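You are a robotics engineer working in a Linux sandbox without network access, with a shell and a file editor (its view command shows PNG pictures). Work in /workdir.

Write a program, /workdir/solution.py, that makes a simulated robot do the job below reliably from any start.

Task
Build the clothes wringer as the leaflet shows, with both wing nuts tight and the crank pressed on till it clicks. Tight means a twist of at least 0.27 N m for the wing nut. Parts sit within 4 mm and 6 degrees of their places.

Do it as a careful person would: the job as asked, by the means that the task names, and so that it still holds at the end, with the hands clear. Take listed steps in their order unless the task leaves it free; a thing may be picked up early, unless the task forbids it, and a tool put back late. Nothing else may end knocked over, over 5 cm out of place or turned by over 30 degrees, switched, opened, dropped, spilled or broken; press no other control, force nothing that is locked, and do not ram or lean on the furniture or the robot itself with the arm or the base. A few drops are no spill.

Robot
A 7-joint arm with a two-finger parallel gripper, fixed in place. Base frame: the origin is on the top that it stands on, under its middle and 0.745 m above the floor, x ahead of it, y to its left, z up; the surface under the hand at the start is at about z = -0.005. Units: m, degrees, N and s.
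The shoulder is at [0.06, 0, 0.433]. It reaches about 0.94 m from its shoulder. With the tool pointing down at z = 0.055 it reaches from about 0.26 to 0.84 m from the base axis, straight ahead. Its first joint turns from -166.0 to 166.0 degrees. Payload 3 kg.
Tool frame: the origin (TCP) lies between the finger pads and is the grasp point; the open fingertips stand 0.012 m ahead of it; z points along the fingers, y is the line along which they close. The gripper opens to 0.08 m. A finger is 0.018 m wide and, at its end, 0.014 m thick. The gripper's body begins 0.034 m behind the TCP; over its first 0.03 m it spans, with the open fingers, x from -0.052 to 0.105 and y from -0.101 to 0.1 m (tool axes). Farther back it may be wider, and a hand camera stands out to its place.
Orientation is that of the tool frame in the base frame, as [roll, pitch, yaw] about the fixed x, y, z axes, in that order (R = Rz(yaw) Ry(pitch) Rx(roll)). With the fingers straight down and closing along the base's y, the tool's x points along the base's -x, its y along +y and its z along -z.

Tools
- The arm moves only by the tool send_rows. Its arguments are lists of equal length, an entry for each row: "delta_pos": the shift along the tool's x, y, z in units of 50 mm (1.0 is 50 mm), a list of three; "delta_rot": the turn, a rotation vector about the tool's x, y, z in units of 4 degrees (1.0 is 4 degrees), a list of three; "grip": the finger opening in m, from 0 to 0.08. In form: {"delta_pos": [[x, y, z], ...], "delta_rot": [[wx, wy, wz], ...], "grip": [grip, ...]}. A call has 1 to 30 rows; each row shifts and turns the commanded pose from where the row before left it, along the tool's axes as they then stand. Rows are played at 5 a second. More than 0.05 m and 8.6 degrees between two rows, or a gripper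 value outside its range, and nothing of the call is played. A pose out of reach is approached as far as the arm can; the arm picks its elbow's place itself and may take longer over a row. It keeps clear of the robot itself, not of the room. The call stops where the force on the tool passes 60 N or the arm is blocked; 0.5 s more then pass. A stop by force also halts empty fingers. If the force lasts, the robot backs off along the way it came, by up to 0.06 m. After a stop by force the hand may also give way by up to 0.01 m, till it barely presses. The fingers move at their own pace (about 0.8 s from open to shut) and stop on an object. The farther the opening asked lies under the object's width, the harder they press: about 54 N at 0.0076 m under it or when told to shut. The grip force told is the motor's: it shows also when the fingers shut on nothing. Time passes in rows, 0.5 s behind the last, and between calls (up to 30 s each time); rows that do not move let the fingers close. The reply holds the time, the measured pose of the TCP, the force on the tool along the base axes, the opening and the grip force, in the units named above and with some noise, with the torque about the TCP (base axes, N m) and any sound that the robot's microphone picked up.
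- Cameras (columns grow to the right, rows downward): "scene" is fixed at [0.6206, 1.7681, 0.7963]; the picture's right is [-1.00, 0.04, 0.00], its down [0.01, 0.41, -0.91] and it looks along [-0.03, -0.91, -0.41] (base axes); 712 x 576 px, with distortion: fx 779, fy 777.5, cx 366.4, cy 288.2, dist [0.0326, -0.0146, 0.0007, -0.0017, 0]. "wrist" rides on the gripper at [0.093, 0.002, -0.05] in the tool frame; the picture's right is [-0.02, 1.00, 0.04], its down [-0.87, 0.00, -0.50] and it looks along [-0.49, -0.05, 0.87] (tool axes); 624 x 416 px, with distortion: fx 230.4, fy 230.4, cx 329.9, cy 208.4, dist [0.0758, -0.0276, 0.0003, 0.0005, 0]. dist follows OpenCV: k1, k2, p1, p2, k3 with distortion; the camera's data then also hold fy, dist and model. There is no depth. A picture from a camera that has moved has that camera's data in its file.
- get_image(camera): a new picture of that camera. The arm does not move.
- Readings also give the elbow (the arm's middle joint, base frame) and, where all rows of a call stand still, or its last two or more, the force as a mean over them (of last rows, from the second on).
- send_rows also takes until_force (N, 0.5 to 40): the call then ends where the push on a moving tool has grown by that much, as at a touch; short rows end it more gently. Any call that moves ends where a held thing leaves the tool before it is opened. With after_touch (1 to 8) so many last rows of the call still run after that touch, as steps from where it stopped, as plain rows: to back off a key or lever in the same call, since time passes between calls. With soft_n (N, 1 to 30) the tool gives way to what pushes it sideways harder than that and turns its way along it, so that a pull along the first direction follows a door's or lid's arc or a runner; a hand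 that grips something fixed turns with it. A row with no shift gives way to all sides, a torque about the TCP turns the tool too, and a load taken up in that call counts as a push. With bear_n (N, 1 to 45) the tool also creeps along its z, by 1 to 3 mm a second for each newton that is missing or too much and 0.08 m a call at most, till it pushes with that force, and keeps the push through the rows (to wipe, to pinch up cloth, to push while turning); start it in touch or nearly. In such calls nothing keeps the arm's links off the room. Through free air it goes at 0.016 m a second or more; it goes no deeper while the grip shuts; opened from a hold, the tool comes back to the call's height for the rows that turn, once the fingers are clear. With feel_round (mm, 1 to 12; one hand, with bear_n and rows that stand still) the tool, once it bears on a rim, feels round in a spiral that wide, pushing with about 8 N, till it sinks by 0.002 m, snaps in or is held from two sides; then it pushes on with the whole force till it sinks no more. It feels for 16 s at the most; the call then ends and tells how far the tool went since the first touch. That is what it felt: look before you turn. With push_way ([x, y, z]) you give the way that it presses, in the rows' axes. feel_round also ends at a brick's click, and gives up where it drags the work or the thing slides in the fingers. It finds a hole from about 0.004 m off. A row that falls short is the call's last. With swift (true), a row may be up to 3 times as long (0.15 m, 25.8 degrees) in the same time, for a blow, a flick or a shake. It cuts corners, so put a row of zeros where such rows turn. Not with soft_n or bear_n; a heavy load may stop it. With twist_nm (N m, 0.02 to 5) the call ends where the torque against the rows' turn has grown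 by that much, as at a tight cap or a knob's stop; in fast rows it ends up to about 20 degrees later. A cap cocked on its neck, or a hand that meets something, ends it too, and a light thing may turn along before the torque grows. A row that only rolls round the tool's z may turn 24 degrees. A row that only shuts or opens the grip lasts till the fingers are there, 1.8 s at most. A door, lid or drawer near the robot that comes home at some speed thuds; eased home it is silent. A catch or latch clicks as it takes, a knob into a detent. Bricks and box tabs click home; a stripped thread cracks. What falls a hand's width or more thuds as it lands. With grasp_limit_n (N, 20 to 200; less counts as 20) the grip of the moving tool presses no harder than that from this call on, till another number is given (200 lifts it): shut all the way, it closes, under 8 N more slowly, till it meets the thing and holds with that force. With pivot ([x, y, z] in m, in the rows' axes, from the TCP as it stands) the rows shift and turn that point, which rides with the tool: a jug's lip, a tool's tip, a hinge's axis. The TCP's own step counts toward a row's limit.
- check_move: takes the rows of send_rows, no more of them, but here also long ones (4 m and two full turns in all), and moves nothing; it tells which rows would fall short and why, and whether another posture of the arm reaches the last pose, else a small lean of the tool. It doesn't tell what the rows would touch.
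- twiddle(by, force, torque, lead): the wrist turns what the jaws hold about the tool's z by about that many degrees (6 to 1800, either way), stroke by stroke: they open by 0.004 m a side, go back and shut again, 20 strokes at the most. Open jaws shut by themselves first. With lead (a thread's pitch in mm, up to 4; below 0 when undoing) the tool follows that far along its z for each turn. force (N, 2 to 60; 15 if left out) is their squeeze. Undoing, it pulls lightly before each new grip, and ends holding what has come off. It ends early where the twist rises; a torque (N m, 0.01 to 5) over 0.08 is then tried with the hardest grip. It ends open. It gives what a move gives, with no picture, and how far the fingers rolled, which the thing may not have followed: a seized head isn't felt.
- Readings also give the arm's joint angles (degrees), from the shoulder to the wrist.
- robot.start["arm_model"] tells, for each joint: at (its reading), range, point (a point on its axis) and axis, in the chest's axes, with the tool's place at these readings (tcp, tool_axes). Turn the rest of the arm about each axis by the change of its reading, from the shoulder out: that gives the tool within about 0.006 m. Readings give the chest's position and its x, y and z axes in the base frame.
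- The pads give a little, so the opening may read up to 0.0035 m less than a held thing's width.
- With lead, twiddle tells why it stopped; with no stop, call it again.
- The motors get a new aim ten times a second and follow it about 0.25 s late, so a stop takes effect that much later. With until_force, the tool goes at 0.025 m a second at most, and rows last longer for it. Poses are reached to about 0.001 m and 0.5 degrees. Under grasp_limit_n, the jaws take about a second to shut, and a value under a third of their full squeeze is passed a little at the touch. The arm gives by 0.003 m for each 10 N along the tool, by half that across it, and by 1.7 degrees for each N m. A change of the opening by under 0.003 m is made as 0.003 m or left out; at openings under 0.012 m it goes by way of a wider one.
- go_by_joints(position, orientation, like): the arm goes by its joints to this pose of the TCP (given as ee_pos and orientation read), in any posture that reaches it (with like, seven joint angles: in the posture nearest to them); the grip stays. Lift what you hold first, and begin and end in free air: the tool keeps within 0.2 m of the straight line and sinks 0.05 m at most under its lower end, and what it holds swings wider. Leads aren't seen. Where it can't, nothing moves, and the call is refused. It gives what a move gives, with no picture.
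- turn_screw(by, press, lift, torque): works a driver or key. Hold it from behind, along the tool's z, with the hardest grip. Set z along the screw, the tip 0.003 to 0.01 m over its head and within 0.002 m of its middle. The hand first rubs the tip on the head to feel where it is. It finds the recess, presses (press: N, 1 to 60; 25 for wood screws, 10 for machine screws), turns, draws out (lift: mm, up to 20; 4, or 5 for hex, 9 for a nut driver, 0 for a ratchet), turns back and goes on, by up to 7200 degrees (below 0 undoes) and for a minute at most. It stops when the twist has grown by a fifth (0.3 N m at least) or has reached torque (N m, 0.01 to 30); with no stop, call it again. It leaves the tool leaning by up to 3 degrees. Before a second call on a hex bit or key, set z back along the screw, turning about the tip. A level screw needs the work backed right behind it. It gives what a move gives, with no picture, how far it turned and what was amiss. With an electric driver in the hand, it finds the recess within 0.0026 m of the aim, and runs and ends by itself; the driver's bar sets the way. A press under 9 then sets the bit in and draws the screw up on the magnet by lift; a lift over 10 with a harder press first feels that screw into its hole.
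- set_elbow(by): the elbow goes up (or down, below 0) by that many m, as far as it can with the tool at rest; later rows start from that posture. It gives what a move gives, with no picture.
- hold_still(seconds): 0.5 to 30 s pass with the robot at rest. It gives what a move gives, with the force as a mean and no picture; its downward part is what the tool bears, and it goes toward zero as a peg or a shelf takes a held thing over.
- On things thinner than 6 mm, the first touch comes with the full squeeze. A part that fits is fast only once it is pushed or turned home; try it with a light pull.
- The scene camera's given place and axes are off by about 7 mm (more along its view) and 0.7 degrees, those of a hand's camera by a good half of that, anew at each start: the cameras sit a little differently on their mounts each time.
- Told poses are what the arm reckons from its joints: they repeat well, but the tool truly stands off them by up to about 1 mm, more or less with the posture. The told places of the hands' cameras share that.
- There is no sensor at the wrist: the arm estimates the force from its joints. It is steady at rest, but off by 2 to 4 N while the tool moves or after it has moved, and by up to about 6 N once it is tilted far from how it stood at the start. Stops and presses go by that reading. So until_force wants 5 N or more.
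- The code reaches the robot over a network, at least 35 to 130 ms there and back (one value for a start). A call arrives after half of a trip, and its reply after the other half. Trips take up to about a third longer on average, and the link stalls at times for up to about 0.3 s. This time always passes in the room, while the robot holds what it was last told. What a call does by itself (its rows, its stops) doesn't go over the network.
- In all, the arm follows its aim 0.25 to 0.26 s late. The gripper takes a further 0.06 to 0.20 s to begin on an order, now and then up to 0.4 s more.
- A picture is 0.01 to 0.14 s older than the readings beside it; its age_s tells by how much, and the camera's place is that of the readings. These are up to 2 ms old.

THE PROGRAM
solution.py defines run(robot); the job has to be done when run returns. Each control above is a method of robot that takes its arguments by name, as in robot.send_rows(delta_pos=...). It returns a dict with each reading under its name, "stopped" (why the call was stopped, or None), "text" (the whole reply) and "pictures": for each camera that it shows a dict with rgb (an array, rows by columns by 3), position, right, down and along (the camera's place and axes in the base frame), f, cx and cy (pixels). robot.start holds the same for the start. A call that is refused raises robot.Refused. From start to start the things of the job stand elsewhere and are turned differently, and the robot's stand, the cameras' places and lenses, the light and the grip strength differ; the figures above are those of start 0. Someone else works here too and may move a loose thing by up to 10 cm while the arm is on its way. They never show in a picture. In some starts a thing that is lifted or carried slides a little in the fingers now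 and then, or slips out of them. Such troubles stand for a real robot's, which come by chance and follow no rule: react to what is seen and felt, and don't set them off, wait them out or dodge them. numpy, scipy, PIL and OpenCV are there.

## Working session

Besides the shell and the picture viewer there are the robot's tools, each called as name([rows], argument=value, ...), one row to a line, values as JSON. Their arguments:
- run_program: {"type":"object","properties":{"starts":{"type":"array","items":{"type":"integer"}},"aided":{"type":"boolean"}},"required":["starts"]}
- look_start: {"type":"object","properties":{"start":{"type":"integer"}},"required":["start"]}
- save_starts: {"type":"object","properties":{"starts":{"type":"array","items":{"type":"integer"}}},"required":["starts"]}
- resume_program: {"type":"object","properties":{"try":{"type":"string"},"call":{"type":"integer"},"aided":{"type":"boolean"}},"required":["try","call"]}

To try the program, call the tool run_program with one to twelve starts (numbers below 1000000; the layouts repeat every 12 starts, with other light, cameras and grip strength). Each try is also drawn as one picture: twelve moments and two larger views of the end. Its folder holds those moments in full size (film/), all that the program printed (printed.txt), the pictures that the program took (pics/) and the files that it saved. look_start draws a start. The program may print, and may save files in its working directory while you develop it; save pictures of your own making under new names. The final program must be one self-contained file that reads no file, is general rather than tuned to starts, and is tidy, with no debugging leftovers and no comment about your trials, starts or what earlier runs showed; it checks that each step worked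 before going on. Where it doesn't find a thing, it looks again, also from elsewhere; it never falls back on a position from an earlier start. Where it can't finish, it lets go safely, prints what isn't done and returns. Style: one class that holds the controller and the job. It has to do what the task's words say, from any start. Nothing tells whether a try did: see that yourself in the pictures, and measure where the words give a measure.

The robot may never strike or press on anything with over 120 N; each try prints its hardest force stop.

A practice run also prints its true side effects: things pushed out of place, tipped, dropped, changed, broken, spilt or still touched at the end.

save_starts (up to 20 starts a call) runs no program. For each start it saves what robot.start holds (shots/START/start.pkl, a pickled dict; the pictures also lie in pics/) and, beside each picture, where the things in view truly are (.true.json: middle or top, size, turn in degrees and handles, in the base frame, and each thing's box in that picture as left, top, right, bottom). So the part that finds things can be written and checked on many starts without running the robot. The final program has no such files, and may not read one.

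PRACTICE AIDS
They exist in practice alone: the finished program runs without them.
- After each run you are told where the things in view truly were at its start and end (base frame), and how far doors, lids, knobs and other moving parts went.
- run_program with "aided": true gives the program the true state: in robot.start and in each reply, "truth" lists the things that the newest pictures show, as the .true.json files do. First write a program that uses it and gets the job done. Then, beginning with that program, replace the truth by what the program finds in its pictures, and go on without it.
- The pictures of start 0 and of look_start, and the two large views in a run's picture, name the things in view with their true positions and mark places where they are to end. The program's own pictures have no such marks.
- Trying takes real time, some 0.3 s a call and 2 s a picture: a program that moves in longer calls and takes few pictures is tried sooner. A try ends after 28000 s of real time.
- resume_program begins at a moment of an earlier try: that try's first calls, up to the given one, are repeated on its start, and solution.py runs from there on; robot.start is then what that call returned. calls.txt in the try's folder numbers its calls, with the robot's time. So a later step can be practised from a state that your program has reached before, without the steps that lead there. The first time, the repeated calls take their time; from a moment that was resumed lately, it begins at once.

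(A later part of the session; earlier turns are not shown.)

```bash
cd /workdir && ls && wc -l src/*.py dev/*.py && cat mk.sh && cat src/a_geom.py src/b_shapes.py
```

```text
dev
mk.sh
pics
runs
shots
solution.py
src
start0
v
   188 src/a_geom.py
   119 src/b_shapes.py
   105 src/b_tkinds.py
   223 src/c_vision.py
    85 src/d_find.py
   121 src/e_arm.py
   147 src/f_see.py
   200 src/g_plan.py
   108 src/h_act.py
    93 dev/L.py
    89 dev/base.py
    54 dev/cal.py
    12 dev/d_bar.py
    21 dev/d_frame.py
    13 dev/d_hand.py
    16 dev/d_mat.py
    31 dev/d_pad.py
    64 dev/d_parts.py
    14 dev/d_ped.py
    60 dev/devlib.py
    52 dev/dims.py
     7 dev/e1.py
    17 dev/e2.py
     7 dev/ed.py
    12 dev/ld.py
    13 dev/mont.py
    14 dev/run_main.py
    16 dev/run_x.py
     7 dev/t.py
    18 dev/t_cal.py
    33 dev/t_cal2.py
    10 dev/t_find.py
    12 dev/t_find0.py
    21 dev/t_plan.py
     5 dev/t_stat.py
     8 dev/tiles.py
  2015 total
#!/bin/bash
# mk.sh [run file] [resume state]
cd /workdir; cat src/*.py dev/devlib.py dev/${1:-run_main}.py > solution.py; [ -n "$2" ] && ls /workdir/runs/$2/states/$(printf %04d $3).pkl > dev/resume.txt; python -c "import ast;ast.parse(open('solution.py').read())"
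"""Builds the hand clothes wringer from its kit, step by step as its leaflet shows."""
from types import SimpleNamespace as Record

import cv2
import numpy as np
from scipy import ndimage
from scipy.sparse import csr_matrix
from scipy.sparse.csgraph import dijkstra
from scipy.spatial import ConvexHull
from scipy.spatial.transform import Rotation

MM = 0.001
LET_GO = 5 * MM  # how much wider than a part the fingers open to let it go
FREE_AIR = 14 * MM  # the room that the hand keeps when it moves quickly
EX, EY, EZ = np.eye(3)


# ---------------------------------------------------------------- poses

def unit(v):
    v = np.asarray(v, float)
    return v / (np.sqrt((v * v).sum(-1, keepdims=True)) + 1e-12)


def norm(v):
    return float(np.linalg.norm(v))


def dot(a, b):
    return (a * b).sum(-1)


def cross(a, b):
    return np.array([a[1] * b[2] - a[2] * b[1], a[2] * b[0] - a[0] * b[2], a[0] * b[1] - a[1] * b[0]])


def rotation(vector):
    return cv2.Rodrigues(np.array(vector, float))[0]


def rotvec(matrix):
    return Rotation.from_matrix(matrix[:3, :3]).as_rotvec()


def pose(axes, place):
    T = np.eye(4)
    T[:3, :3], T[:3, 3] = axes, place
    return T


def shift(vector):
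    return pose(np.eye(3), vector)


def raised(T, height):
    return shift(EZ * height) @ T


def at_mm(x, y, z):
    return shift(np.array([x, y, z]) * MM)


def turn(axis, degrees):
    return pose(rotation(unit(axis) * np.radians(degrees)), 0)


def inverse(T):
    return pose(T[:3, :3].T, -T[:3, 3] @ T[:3, :3])


def apply(T, points):
    return np.asarray(points, float) @ T[:3, :3].T + T[:3, 3]


def about(point, T):
    """The turn T, made about a point instead of the origin."""
    return shift(point) @ T @ shift(-np.asarray(point))


def angle(a, b):
    return float(np.degrees(np.arctan2(norm(cross(a, b)), a @ b)))


def turn_between(A, B):
    return float(np.degrees(np.arccos(np.clip((np.sum(A[:3, :3] * B[:3, :3]) - 1) / 2, -1, 1))))


def rounded(T):
    """A pose as finely as the robot keeps it, so that rows add up without drift."""
    return pose(T[:3, :3], T[:3, 3].round(4))


def swing(a, b):
    """The shortest turn that takes direction a to direction b."""
    axis = cross(a, b)
    return turn(axis if norm(axis) > 1e-9 else cross(a, EX + EY / 3), angle(a, b))


# ---------------------------------------------------------------- solids: unions of convex pieces

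def box(x0, x1, y0, y1, z0, z1):
    return np.array([[x, y, z] for x in (x0, x1) for y in (y0, y1) for z in (z0, z1)], float)


def circle(radius, z, x=0.0, y=0.0, sides=20):
    a = (np.arange(sides) + 0.5) * 2 * np.pi / sides
    r = radius * (1 + 2.5 / sides ** 2)
    return np.c_[x + r * np.cos(a), y + r * np.sin(a), np.full(sides, float(z))]


def rod(radius, z0, z1, x=0.0, y=0.0, sides=20):
    return np.vstack([circle(radius, z, x, y, sides) for z in (z0, z1)])


def solid(pieces, holes=(), step=2.5, scale=1.0):
    """A solid from the corners of its pieces and the rims of its holes (mm), with points along its edges."""
    planes, edges, count = [], [], 0
    for corners in pieces:
        hull = ConvexHull(corners)
        faces = hull.equations
        planes.append(faces[np.unique(faces.round(4) + 0.0, axis=0, return_index=True)[1]])
        for f, (triangle, beside) in enumerate(zip(hull.simplices + count, hull.neighbors)):
            for k, g in enumerate(beside):
                if f < g and faces[f, :3] @ faces[g, :3] < 0.9999:
                    edges.append((triangle[k - 1], triangle[k - 2], faces[f, :3], faces[g, :3], False))
        count += len(corners)
    for rim, normal in holes:
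        edges += [(count + k, count + (k + 1) % len(rim), normal, normal, True) for k in range(len(rim))]
        count += len(rim)
    corners = np.vstack(list(pieces) + [rim for rim, _ in holes])
    first, second, left, right, drawn = (np.array(column) for column in zip(*edges))
    counts = np.maximum(1, np.round(np.linalg.norm(corners[second] - corners[first], axis=1) / step)).astype(int)
    edge = np.repeat(np.arange(len(edges)), counts)
    share = np.concatenate([(np.arange(n) + 0.5) / n for n in counts])[:, None]
    size = scale * MM
    a, b = corners[first[edge]] * size, corners[second[edge]] * size
    points, along, left, right = a + (b - a) * share, unit(b - a), left[edge], right[edge]
    s = Record(planes=np.vstack(planes) * [1, 1, 1, size], corners=np.vstack(pieces) * size,
               pieces=[p * size for p in pieces], starts=np.cumsum([0] + [len(p) for p in planes[:-1]]))
    s.middle, s.half = (s.corners.min(0) + s.corners.max(0)) / 2, np.ptp(s.corners, axis=0) / 2
    s.radius = np.linalg.norm(s.corners - s.middle, axis=1).max()
    filled = sum(distance(s, points + 0.2 * MM * (np.cos(t) * left + np.sin(t) * np.cross(along, left))) < 0
                 for t in (np.arange(16) + 0.5) * np.pi / 8)
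    smooth = (np.sum(left * right, 1) > 0.85) & ~drawn[edge]
    keep = drawn[edge] | np.where(smooth, filled <= 8, (filled != 8) & (filled < 15))
    s.points, s.along, s.left, s.right, s.smooth = (v[keep] for v in (points, along, left, right, smooth))
    s.src = (first[edge][keep], second[edge][keep], share[keep])  # DEV
    return s


def distance(s, points):
    """Signed distance of points from a solid, a little short of the truth near its edges."""
    heights = s.planes[:, :3] @ points.T + s.planes[:, 3:]
    return np.min([h.max(0) for h in np.split(heights, s.starts[1:])], axis=0)


def gap(a, b, limit):
    """The distance between two (solid, pose) pairs, where it is under the limit."""
    least = limit
    for (s, S), (t, T) in ((a, b), (b, a)):
        relative = inverse(S) @ T
        if np.any(np.abs(apply(relative, t.middle) - s.middle) > s.half + t.radius + limit):
            return limit
        points = apply(relative, t.points)
        points = points[np.all(np.abs(points - s.middle) < s.half + limit, axis=1)]
        if len(points):
            least = min(least, distance(s, points).min())
    return least


def hidden(s, points, eye, slack=0.3 * MM):
    """Which of the points the solid hides from the eye (all in the solid's axes)."""
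    planes = s.planes.astype(np.float32)
    near = planes[:, :3] @ points.T.astype(np.float32) + (planes[:, 3:] + np.float32(slack))
    far = (planes[:, :3] @ eye + planes[:, 3] + slack).astype(np.float32)[:, None]
    crossing = near / (near - far + np.float32(1e-12))
    enter = np.where(near > 0, np.where(far > 0, 2, crossing), 0)
    leave = np.where((far > 0) & (near <= 0), crossing, 1)
    cuts = s.starts[1:]
    return np.any([a.max(0) < b.min(0) for a, b in zip(np.split(enter, cuts), np.split(leave, cuts))], axis=0)


def edges_seen(s, eye):
    """Indices of the edge points of a solid that show from the eye (in the solid's axes)."""
    sight = eye - s.points
    left, right = np.sum(sight * s.left, 1) > 0, np.sum(sight * s.right, 1) > 0
    index = np.flatnonzero(np.where(s.smooth, left ^ right, left | right))
    return index[~hidden(s, s.points[index], eye)]


# ---------------------------------------------------------------- the kit (mm, at the nominal size)
# The frame's axes: x runs to the crank end, y to the back, z up from the board that it stands on.

SIDES = (1, -1)
POST_X, POST_TOP, SILL_TOP = 103.15, 139.3, 41.0
STUD_Y, STUD_TOP = 21.0, 167.2
PIN_X, PIN_Y, PIN_FOOT, PIN_TOP = 66.9, -52.35, 64.45, 91.9
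ROLLER_RADIUS, SHAFT_RADIUS, DRIVE_END = 19.15, 4.7, 137.5
BAR_THICK = 11.4
BOARD_TOP, BOARD_X, BOARD_Y = -0.5, (-409.0, 409.0), (-218.2, 94.2)
TABLE_TOP = -10.0


def frame_shape():
    pieces = [box(-125.6, 125.6, -71.3, 42.7, 3, 10.2)]
    for s in SIDES:
        pieces += [box(s * 95.95, s * 110.3, t * 14.65, t * 27.2, 10.2, POST_TOP) for t in SIDES]
        pieces += [box(s * 95.95, s * 110.3, -14.65, 14.65, 10.2, SILL_TOP),
                   rod(3.7, POST_TOP, STUD_TOP, s * POST_X, -s * STUD_Y, 12),
                   rod(6.1, 10.2, PIN_FOOT, s * PIN_X, PIN_Y, 12), rod(3.5, PIN_FOOT, PIN_TOP, s * PIN_X, PIN_Y, 12)]
    return pieces, []


def rests_shape():
    """The battens, chocks and pegs on the kit's board."""
    spots = [(-357.7, 9.7, 28.4, 4.9), (-357.7, -133.1, 28.4, 4.9), (109.6, -176.6, 4.7, 20.7), (195.5, -176.6, 4.7, 20.7),
             (193.6, -109.8, 5.5, 9.4), (381.4, -95.7, 3.7, 13.3), (381.4, -171.7, 3.7, 13.3)]
    spots += [(x + s * 21, y, 5, 7) for x in (-195, -273) for y in (-3.5, -120) for s in SIDES]
    return ([box(x - a, x + a, y - b, y + b, BOARD_TOP, 7.4) for x, y, a, b in spots]
            + [rod(3.7, BOARD_TOP, 10.5, 381.4, y, 12) for y in (54, -19.4)]), []


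def pan_shape():
    walls = [box(-91.3, 91.3, s * 24.3, s * 26.8, 0, 20.8) for s in SIDES]
    ends = [box(s * 88.8, s * 91.3, -24.3, 24.3, 0, 20.8) for s in SIDES]
    return walls + ends + [box(-88.8, 88.8, -24.3, 24.3, 0, 2.9)], []


def flanges(height):
    return [box(t * 8.37, t * 11.8, s * 13.65, s * 19.8, 0, height) for s in SIDES for t in SIDES]


def fork_shape():
    prongs = [box(-11.8, 11.8, s * 5.42, s * 13.65, 0, 60.3) for s in SIDES]
    return prongs + flanges(60.3) + [box(-11.8, 11.8, -5.42, 5.42, 0, 12)], []


def roller_shape(end):
    return [rod(ROLLER_RADIUS, -88.2, 88.2, sides=28), rod(SHAFT_RADIUS, 88.2, end, sides=12),
            rod(SHAFT_RADIUS, -118.2, -88.2, sides=12)], []


def block_shape():
    return [box(-11.8, 11.8, -13.65, 13.65, 0, 14.3), rod(3.6, 14.3, 23, sides=12)] + flanges(14.3), []


def tube_shape(radius, bore, height):
    return [rod(radius, 0, height)], [(circle(bore, height, sides=16), EZ), (circle(bore, 0, sides=16), -EZ)]


def bar_shape():
    holes = [(circle(4.0, z, s * POST_X, -s * STUD_Y, 12), n) for s in SIDES for z, n in ((BAR_THICK, EZ), (0, -EZ))]
    handle = np.vstack([box(-46.5, 46.5, -8.1, 8.1, BAR_THICK, 26.5), box(-44.5, 44.5, -6.1, 6.1, 28.4, 28.5)])
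    return [box(-120.5, 120.5, -27.6, 27.6, 0, BAR_THICK), handle], holes


def nut_shape():
    wing = [(6.86, 2.54), (16.82, 8.75), (18.87, 19.9), (11.72, 20.66), (6.86, 12.05)]
    hub, holes = tube_shape(7.46, 4.1, 12.54)
    return hub + [np.array([[s * x, y, z] for x, z in wing for y in (-1.45, 1.45)]) for s in SIDES], holes


def shelf_shape():
    holes = [(circle(4.2, z, s * PIN_X, 0, 12), n) for s in SIDES for z, n in ((8.4, EZ), (0, -EZ))]
    return [box(-87.9, 87.9, -17.15, 17.15, 0, 8.4)], holes


def crank_shape():
    return ([rod(9.7, 0, 18.9), box(6, 44, -6.1, 6.1, 8.6, 18.9), rod(8.37, 18.9, 63.8, 37)],
            [(circle(5, 0, sides=12), -EZ)])


def finger_shape():
    """A shut finger in tool axes: the tip with its pad, the slanted shank and the root."""
    return [box(-8.7, 8.7, 0, 14.5, -6, 12), box(-10.5, 10.5, 12, 26.4, -36, -23),
            np.vstack([box(-8.7, 8.7, 8, 15.5, -6.1, -6), box(-10.5, 10.5, 19, 26.4, -23, -22.9)])], []


def palm_shape(camera_place):
    """The rest of the hand in tool axes: body, the box on its back, the camera with its stalk, and the flange."""
    body = np.vstack([box(-17, 17, -97, 97, -35, -34), box(-20.5, 20.5, -103, 101, -44, -40),
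                      box(-26, 26, -103, 101, -108, -100)])
    camera = np.vstack([apply(shift(place) @ turn(EY, -34), box(-13, 13, -14, 14, -23, 1))
                        for place in ([88, 0, -50], camera_place / MM)])
    stalk = np.vstack([box(28, 29, -5, 5, -102, -90), box(90, 91, -5, 5, -72, -60)])
    return [body, box(-52, -26, -16, 16, -84, -46), camera, stalk, rod(46, -250, -98, sides=10),
            box(-36, 36, -100, 100, -148, -106)], []


def robot_shape():
    """The robot's plinth and trunk in the base frame."""
    return [box(-155, 152, -152, 152, -20, 107), rod(115, 107, 520, 30, 0, 10)], []


def backdrop_shape():
    """The room that the leaflet and the laundry tub take behind the board, in the frame's axes."""
    leaflet = np.vstack([box(-350, 175, 112, 400, -20, -10), box(-350, 175, 260, 400, 269, 270)])
    return [leaflet, box(-750, -330, 105, 400, -20, 110)], []


def pad_marks(opening):
    """Points and directions along the sharp edges of the black finger pads, in tool axes."""
    lines = np.array([[(-8.3, 1.5, -6.0), (-8.3, 7, -6.0)], [(-7, 8.35, -6.0), (7, 8.35, -6.0)],
                      [(8.3, 9.66, -4), (8.3, 9.66, 6)], [(6.7, 2, 10.67), (6.7, 8.5, 10.67)],
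                      [(-8.3, 0.07, -5), (-8.3, 0.07, 1)]]) * MM + EY * opening / 2
    lines = np.vstack([lines, lines * [1, -1, 1]])
    return np.vstack([np.linspace(a, b, 8) for a, b in lines]), np.repeat(unit(lines[:, 1] - lines[:, 0]), 8, 0)
```

```bash
cd /workdir && cat src/b_tkinds.py src/c_vision.py
```

```text
def kit(scale, palm):
    """The kinds of part. rests: which way is down, in the part's axes, and the turn after which it looks the same."""
    upright, on_side, still = (-EZ, 180), (EX, 180), (-EZ, 1)
    table = {
        "pan": (1, "blue", pan_shape(), [upright]),
        "top roller": (1, "red", roller_shape(118.2), [on_side]),
        "bar": (1, "brown", bar_shape(), [upright]),
        "drive roller": (1, "pale", roller_shape(DRIVE_END), [(EX, 360)]),
        "shelf": (1, "pale", shelf_shape(), [upright]),
        "fork": (2, "red", fork_shape(), [upright, (EX, 360), (EY, 360), (EZ, 180)]),
        "guide": (2, "yellow", tube_shape(10.43, 3.9, 22.8), [still, on_side]),
        "nut": (2, "yellow", nut_shape(), [upright] + [(unit([x, 1, 0]), 360) for x in (0, 0.33, -0.33)]),
        "crank": (1, "black and brown", crank_shape(), [(unit([0.21, 0, -1]), 360), (EY, 360), (-EY, 360)]),
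        "block": (2, "black", block_shape(), [upright, (EX, 360), (EY, 360)]),
        "washer": (2, "steel", tube_shape(10.6, 3.9, 3.0), [still]),
        "spring": (2, "steel", tube_shape(7.1, 4.9, 20.7), [still, on_side])}
    kinds = {}
    for name, (count, colour, shape, rests) in table.items():
        large = np.ptp(np.vstack(shape[0]), axis=0).max() > 100
        s = solid(*shape, step=4 if large else 2, scale=scale)
        kinds[name] = Record(name=name, count=count, colour=colour, rests=rests, large=large, tube=rests[0] is still, solid=s,
                             grasps=[g for g in grasps(name, scale) if gap((palm, g.G), (s, np.eye(4)), MM) >= MM])
    thin = kinds["washer"].solid
    thin.left = thin.right = np.sign(thin.points - thin.middle) * EZ
    return kinds


def grasps(name, scale):
    """The ways to hold a kind of part: the tool's pose in the part's axes, the width between the pads and a cost."""
    found = []

    def add(centre, closing, approach, width, depths, pitches, cost=0.0, roll=0.0, fits=True):
        axes = np.array([cross(closing, approach), closing, approach]).T
        for rank, depth in enumerate(depths):
            for pitch in pitches:
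                G = pose(axes, np.array(centre) * scale * MM) @ turn(EX, roll) @ turn(EY, pitch) @ at_mm(0, 0, -depth)
                found.append(Record(G=G, width=width * scale * MM, cost=cost + 0.4 * rank, roll=roll, fits=fits))

    steep, slanted = (0, 8, -8, 16, -16, 24, -24, 31, -31), (38, -38, 45, -45, 52, -52, 60, -60)
    if name == "pan":
        for x in (0, 16, -16, 24, -24, 32, -32):
            add((x, 0, 13), EY, -EZ, 53.6, [4], steep[:5], abs(x) / 50)
    elif "roller" in name:
        for z in (0, 14, -14, 26, -26):
            for side in SIDES:
                add((0, 0, z), side * EY, EX, 2 * ROLLER_RADIUS, [3], steep, abs(z) / 50)
    elif name == "fork":
        for y in (0, 11, -11):
            add((0, y, 54), EX, -EZ, 23.6, [4, 7], steep, abs(y) / 40)
        add((0, 0, 48), EX, -EZ, 23.6, [4], slanted, 0.5)
        add((0, 0, 48), EY, -EZ, 39.6, [4, 6], slanted, 1)
    elif name == "block":
        for y in (0, 6, -6, 11, -11):
            add((0, y, 9), EX, -EZ, 23.6, [5, 8], steep if y else steep + slanted, abs(y) / 40)
        add((0, 0, 8), EY, -EZ, 39.6, [5, 7], steep + slanted, 3)
    elif name == "spring":
        add((0, 0, 14), EY, -EZ, 15, [4, 7, 10, 12], steep + slanted)
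    elif name == "guide":
        add((0, 0, 14), EY, -EZ, 20.9, [3, 7.5, 10], steep + slanted)
    elif name == "washer":
        add((0, 0, 1.5), EY, -EZ, 21.2, [8, 9.5, 11], steep[:3])
    elif name == "bar":
        for x in (0, 18, -18, 34, -34):
            for roll in (0, 10, -10, 20, -20, 30, -30):
                add((x, 0, 22), EY, -EZ, 16.2 + abs(roll) / 10, [5.5, 9], steep[:1] + steep[3:], abs(x) / 25 + abs(roll) / 4, roll)
    elif name == "nut":
        add((0, 0, 8), EY, -EZ, 14.9, [6], [0])
        add((0, 0, 19), EX, -EZ, 37.7, [2], steep[:5], 0.5)
        for side in (0, 0.33, -0.33):
            add((0, 0, 18), unit([1, side, 0]), -EZ, 37.7 - 3 * abs(side), [4, 7, 10], slanted + (68, -68), 1 + 6 * abs(side))
    elif name == "shelf":
        for x in (0, 20, -20, 36, -36):
            for roll in (14, -14, 0):
                add((x, 0, 4.2), EY, -EZ, 35.3 if roll else 34.3, [9.5], steep[:5], abs(x) / 25, roll)
    elif name == "crank":
        for side in SIDES:
            add((0, 0, 12), side * EY, -EZ, 19.4, [3, 6], (24, 31, 38, 45, 52, -24, -31, -38, -45, -52))
            for closing in (EX, EY):
                add((37, 0, 50), side * closing, -EZ, 16.7, [4, 8], (0, 16, -16) + slanted + (75, -75, 90, -90), 1, fits=False)
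    return found


def lookalikes(kind, T):
    """The poses in which a part looks as it does at T; a round one that lies is turned with its x about down."""
    if not kind.tube and "roller" not in kind.name:
        return [T] if kind.name == "crank" else [T, T @ turn(EZ, 180)]
    flip = about(kind.solid.middle, turn(EX, 180))
    if abs(T[2, 2]) > 0.7:
        return [(T if T[2, 2] > 0 else T @ flip) @ turn(EZ, a) for a in range(0, 360, 15)]
    T = T @ turn(EZ, np.degrees(np.arctan2(-T[2, 1], -T[2, 0])))
    return [P @ turn(EZ, a) for P in [T, T @ flip][:1 if kind.name == "drive roller" else 2] for a in (0, 10, -10, 20, -20)]


def unspun(kind, T, like):
    """The pose T, but for a round part without the turn about its own axis that sets it apart from the other pose."""
    if not kind.tube and "roller" not in kind.name:
        return T
    return pose(swing(like[:3, 2], T[:3, 2])[:3, :3] @ like[:3, :3], T[:3, 3])


def backward(T):
    """The way up that keeps to the plane of the pads, for the tool at T."""
    return unit(EZ - T[:3, 1] * T[2, 1])


# ---------------------------------------------------------------- pictures

def make_view(picture):
    """A picture with its camera: T takes camera axes to the base frame."""
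    u, _, vt = np.linalg.svd(np.array([picture[k] for k in ("right", "down", "along")], float).T)
    K = np.diag([picture["f"], picture.get("fy", picture["f"]), 1.0])
    K[:2, 2] = picture["cx"] - 0.5, picture["cy"] - 0.5
    rgb = np.ascontiguousarray(picture["rgb"], np.uint8)
    root = np.sqrt(cv2.GaussianBlur(rgb.astype(np.float32), (0, 0), 0.6) + 12) * 20
    mix = np.float32([[0.33, 0.34, 0.33], [0.9, -0.9, 0], [0.4, 0.4, -0.8]])
    told = pose(u @ vt, picture["position"])
    return Record(rgb=rgb, tone=cv2.transform(root, mix), told=told, T=told, K=K, f=float(picture["f"]),
                  dist=np.array(picture.get("dist", np.zeros(5)), float), free=np.ones(rgb.shape[:2], bool), maps={})


def project(view, points):
    """Pixels of points in the base frame; those out of the camera's sight fall far outside the picture."""
    c = (np.asarray(points) - view.T[:3, 3]) @ view.T[:3, :3]
    depth = np.maximum(c[..., 2], 1e-4)
    x, y = c[..., 0] / depth, c[..., 1] / depth
    r = np.minimum(x * x + y * y, 4.0)
    k1, k2, p1, p2, k3 = view.dist
    radial = 1 + r * (k1 + r * (k2 + r * k3)) + (r < 4) * 2 * (p1 * y + p2 * x)
    return np.stack([(x * radial + p2 * r) * view.K[0, 0] + view.K[0, 2],
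                     (y * radial + p1 * r) * view.K[1, 1] + view.K[1, 2]], -1)


def camera_rays(view, pixels):
    flat = cv2.undistortPointsIter(np.asarray(pixels, float).reshape(-1, 1, 2), view.K, view.dist, None, None,
                                   (cv2.TERM_CRITERIA_COUNT, 20, 0)).reshape(-1, 2)
    return unit(np.c_[flat, np.ones(len(flat))])


def in_sight(view, pixels, margin=4):
    """Which pixels lie in the picture and are not covered by the hand."""
    h, w = view.free.shape
    u, v = pixels[..., 0], pixels[..., 1]
    inside = (u > margin) & (v > margin) & (u < w - 1 - margin) & (v < h - 1 - margin)
    return inside & view.free[np.clip(v + 0.5, 0, h - 1).astype(int), np.clip(u + 0.5, 0, w - 1).astype(int)]


def sample(image, pixels):
    grid = np.clip(pixels, -9, 9999).astype(np.float32).reshape(len(pixels), -1, 2)
    values = cv2.remap(image, grid, None, cv2.INTER_LINEAR, borderMode=cv2.BORDER_REPLICATE)
    return values.reshape(pixels.shape[:-1] + image.shape[2:])


def unblocked(view, points, others):
    """Which points none of the other (solid, pose) pairs hides."""
    eye, clear = view.T[:3, 3], np.ones(len(points), bool)
    reach = np.linalg.norm(points - eye, axis=1)
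    rays = (points - eye) / reach[:, None]
    for s, T in others:
        middle = apply(T, s.middle) - eye
        ahead = rays @ middle
        near = clear & (middle @ middle - ahead ** 2 < s.radius ** 2) & (ahead < reach + s.radius)
        if near.any():
            back = inverse(T)
            clear[near] = ~hidden(s, apply(back, points[near]), apply(back, eye))
    return clear


def edge_pixels(view, points, along, others=()):
    """Those of the edge points that a view shows: their places, pixels and normals in the picture."""
    pixels = project(view, points)
    tangent = project(view, points + along * MM) - pixels
    per_mm = view.f * MM / np.linalg.norm(points - view.T[:3, 3], axis=1)
    keep = in_sight(view, pixels) & (np.linalg.norm(tangent, axis=1) > 0.25 * per_mm)
    keep[keep] = unblocked(view, points[keep], others)
    view.kept = keep  # DEV
    return points[keep], pixels[keep], unit(tangent[keep, ::-1] * [1, -1])


def outline(s, T, view, others=()):
    """The edge points of a solid at pose T that a view shows."""
    index = edges_seen(s, apply(inverse(T), view.T[:3, 3]))
    view.index = index  # DEV
    return edge_pixels(view, apply(T, s.points[index]), s.along[index] @ T[:3, :3].T, others)


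def steps_across(view, pixels, normals, reach, count=3):
    """Offsets (px) and heights of the strongest steps in the picture across each edge point."""
    offsets = np.arange(-reach - 1.25, reach + 1.3, 0.5)
    line = pixels[:, None] + normals[:, None] * offsets[:, None]
    side = (normals[:, ::-1] * [-1.3, 1.3])[:, None]
    profile = sum(sample(view.tone, line + side * k) for k in (-1, 0, 1)) / 3
    slope = np.linalg.norm(profile[:, 3:] - profile[:, :-3], axis=2)
    before, here, after = slope[:, :-2], slope[:, 1:-1], slope[:, 2:]
    height = np.where((here > before) & (here >= after), here, 0)
    place = offsets[1:-4] + 0.75 + 0.25 * (after - before) / np.maximum(2 * here - before - after, 1e-3) * (height > 0)
    best = np.argsort(-height, axis=1)[:, :count]
    return np.take_along_axis(place, best, 1), np.take_along_axis(height, best, 1)


def edge_terms(view, points, pixels, normals, sigma, faint=12.0):
    """For each edge point: the picture's steps near it, how far to trust them, and its pixels of shift per metre."""
    place, height = steps_across(view, pixels, normals, np.ceil(2.2 * sigma + 0.5))
    moved = project(view, points[:, None] + np.eye(3) * 1e-5) - pixels[:, None]
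    return Record(points=points, place=place, trust=height ** 2 / (height ** 2 + faint ** 2),
                  gain=np.einsum("nij,nj->ni", moved, normals) / 1e-5)


def match_steps(place, trust, moved, sigma):
    """Softly assigns edge points to steps: weight and offset for each point."""
    w = trust * np.exp(-0.5 * ((place - moved[:, None]) / sigma) ** 2)
    total = w.sum(1)
    return total / (total + 0.25), (w * place).sum(1) / (total + 1e-9)


def edge_maps(view, spread):
    """For eight directions, how much like an edge the picture is at or near each pixel (0 to 255)."""
    if spread not in view.maps:
        gx, gy = (cv2.Sobel(view.tone, -1, dx, 1 - dx, scale=1 / 8) for dx in (1, 0))
        a, b = (cv2.GaussianBlur(cv2.transform(m, np.ones((1, 3))), (0, 0), 0.6) for m in (gx * gx - gy * gy, 2 * gx * gy))
        power = cv2.magnitude(a, b) + 1e-3
        crest = power / (power + 4.5 ** 2) * np.sqrt(power / cv2.dilate(power, np.ones((3, 3))))
        disc = cv2.getStructuringElement(cv2.MORPH_ELLIPSE, (2 * spread + 1,) * 2)
        maps = []
        for t in np.arange(8, dtype=np.float32) * np.float32(np.pi / 4):
            m = cv2.convertScaleAbs(crest * np.maximum((a * np.cos(t) + b * np.sin(t)) / power, 0) ** 2, alpha=255)
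            maps.append(cv2.GaussianBlur(cv2.dilate(m, disc), (0, 0), 0.7 * spread) if spread else m)
        view.maps[spread] = np.array(maps)
    return view.maps[spread]


def edge_response(view, pixels, normals, spread):
    direction = np.round(np.arctan2(normals[:, 1], normals[:, 0]) * 8 / np.pi).astype(int) % 8
    h, w = view.free.shape
    u, v = (np.clip(pixels[..., k] + 0.5, 0, n - 1).astype(int) for k, n in enumerate((w, h)))
    return edge_maps(view, spread).ravel()[(direction * h + v) * w + u] / 255


def support(s, T, views, others=()):
    """The share of the solid's visible edges that the pictures bear out."""
    found = [edge_response(view, *outline(s, T, view, others)[1:], 0) for view in views]
    return float(np.concatenate(found).sum() / (sum(map(len, found)) + 0.05 * len(s.points)))


def best_shift(s, T, views, shifts, spread, others=(), most=60):
    """Tries the pose at each of the shifts; gives the best score and pose."""
    total, count = np.zeros(len(shifts)), 6
    for view in views:
        points, pixels, normals = outline(s, T, view, others)
        few = np.linspace(0, len(points) - 1, min(most, len(points))).astype(int)
        slopes = (project(view, points[few, None] + np.eye(3) * MM) - pixels[few, None]) / MM
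        moved = (shifts @ slopes.transpose(1, 0, 2).reshape(3, -1)).reshape(len(shifts), -1, 2)
        total += edge_response(view, pixels[few] + moved, normals[few], spread).sum(1)
        count += len(few)
    best = int(np.argmax(total))
    return total[best] / count, shift(shifts[best]) @ T


def grid(reach, step, heights=(0.0,)):
    side = np.arange(-(reach // step), reach // step + 1) * step
    return np.array([[x, y, z] for x in side for y in side for z in heights if np.hypot(x, y) <= reach])


def refine(s, T, views, sigmas=(3, 2, 1.3, 0.9, 0.6), others=(), slack=None):
    """Moves a pose until the solid's edges lie on those in the pictures.

    slack = (axes, six spreads in mm and degrees) holds the pose near the one given, along and about those axes.
    """
    axes, spreads = slack or (np.eye(3), (30, 30, 30, 60, 60, 60))
    root = np.kron(np.eye(2), axes[:3, :3].T) / (np.array(spreads) * np.repeat([MM, np.pi / 180], 3))[:, None]
    hold, gone = root.T @ root, np.zeros(6)
    for sigma in sigmas:
        middle = apply(T, s.middle)
        terms = [edge_terms(view, *seen, sigma) for view in views if len((seen := outline(s, T, view, others))[0])]
        if not terms:
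            break
        J = np.vstack([np.c_[e.gain, np.cross(e.points - middle, e.gain)] for e in terms])
        place, trust = np.vstack([e.place for e in terms]), np.vstack([e.trust for e in terms])
        x = np.zeros(6)
        for _ in range(5):
            weight, offset = match_steps(place, trust, J @ x, sigma)
            x = np.linalg.solve((J.T * weight) @ J + hold, J.T @ (weight * offset) - hold @ gone)
        T = shift(x[:3]) @ about(middle, pose(rotation(x[3:]), 0)) @ T
        gone += x
    return T


def silhouette(view, s, T, grow=0):
    """The pixels that a solid at pose T covers."""
    mask = np.zeros(view.free.shape, np.uint8)
    for piece in s.pieces:
        corners = apply(T, piece)
        if np.all((corners - view.T[:3, 3]) @ view.T[:3, 2] > 5 * MM):
            rim = cv2.convexHull(np.round(project(view, corners) * 8).astype(np.int32))
            cv2.fillConvexPoly(mask, rim, 1, shift=3)
            if grow:
                cv2.polylines(mask, [rim], True, 1, 2 * grow, shift=3)
    return mask > 0


def covered(view, things):
    """The pixels that any of the (solid, pose) pairs covers."""
    key = b"".join(T.tobytes() for _, T in things)
    if view.maps.get("things") != key:
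        view.maps.update(things=key, covered=np.any([silhouette(view, s, T, 2) for s, T in things], axis=0))
    return view.maps["covered"]


def above(value, low, high):
    return np.clip((value - low) / (high - low), 0, 1)


def colour_map(view, colour):
    """How much each pixel looks like the colour (0 to 1), judged against the grey of the kit's board."""
    if colour not in view.maps:
        r, g, b = np.moveaxis(np.log(cv2.GaussianBlur(view.rgb.astype(np.float32), (0, 0), 0.8) + 8) - view.grey, 2, 0)
        red, yellow = r - g, g - b
        plain = above(np.abs(red) + np.abs(yellow), 0.4, 0.25)
        black, brown = above(g, -0.45, -0.85) * plain, above(red, 0.1, 0.18) * above(red + yellow, 0.24, 0.36)
        slope = cv2.magnitude(*(cv2.Sobel(view.tone[..., 0], -1, dx, 1 - dx) for dx in (1, 0)))
        busy = above(cv2.medianBlur(cv2.convertScaleAbs(slope, alpha=2.5), 11).astype(np.float32), 30, 130)
        found = {"blue": above(red + yellow, -0.15, -0.35), "red": above(red, 0.28, 0.42),
                 "brown": brown * above(red, 0.6, 0.45), "pale": above(g, 0.1, 0.3) * view.board,
                 "yellow": above(yellow - red, 0.15, 0.4), "black": black, "black and brown": np.maximum(black, brown),
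                 "steel": busy * plain * above(g, -1.2, -0.6)}[colour]
        view.maps[colour] = (found * 255).astype(np.uint8)
    return view.maps[colour]
```

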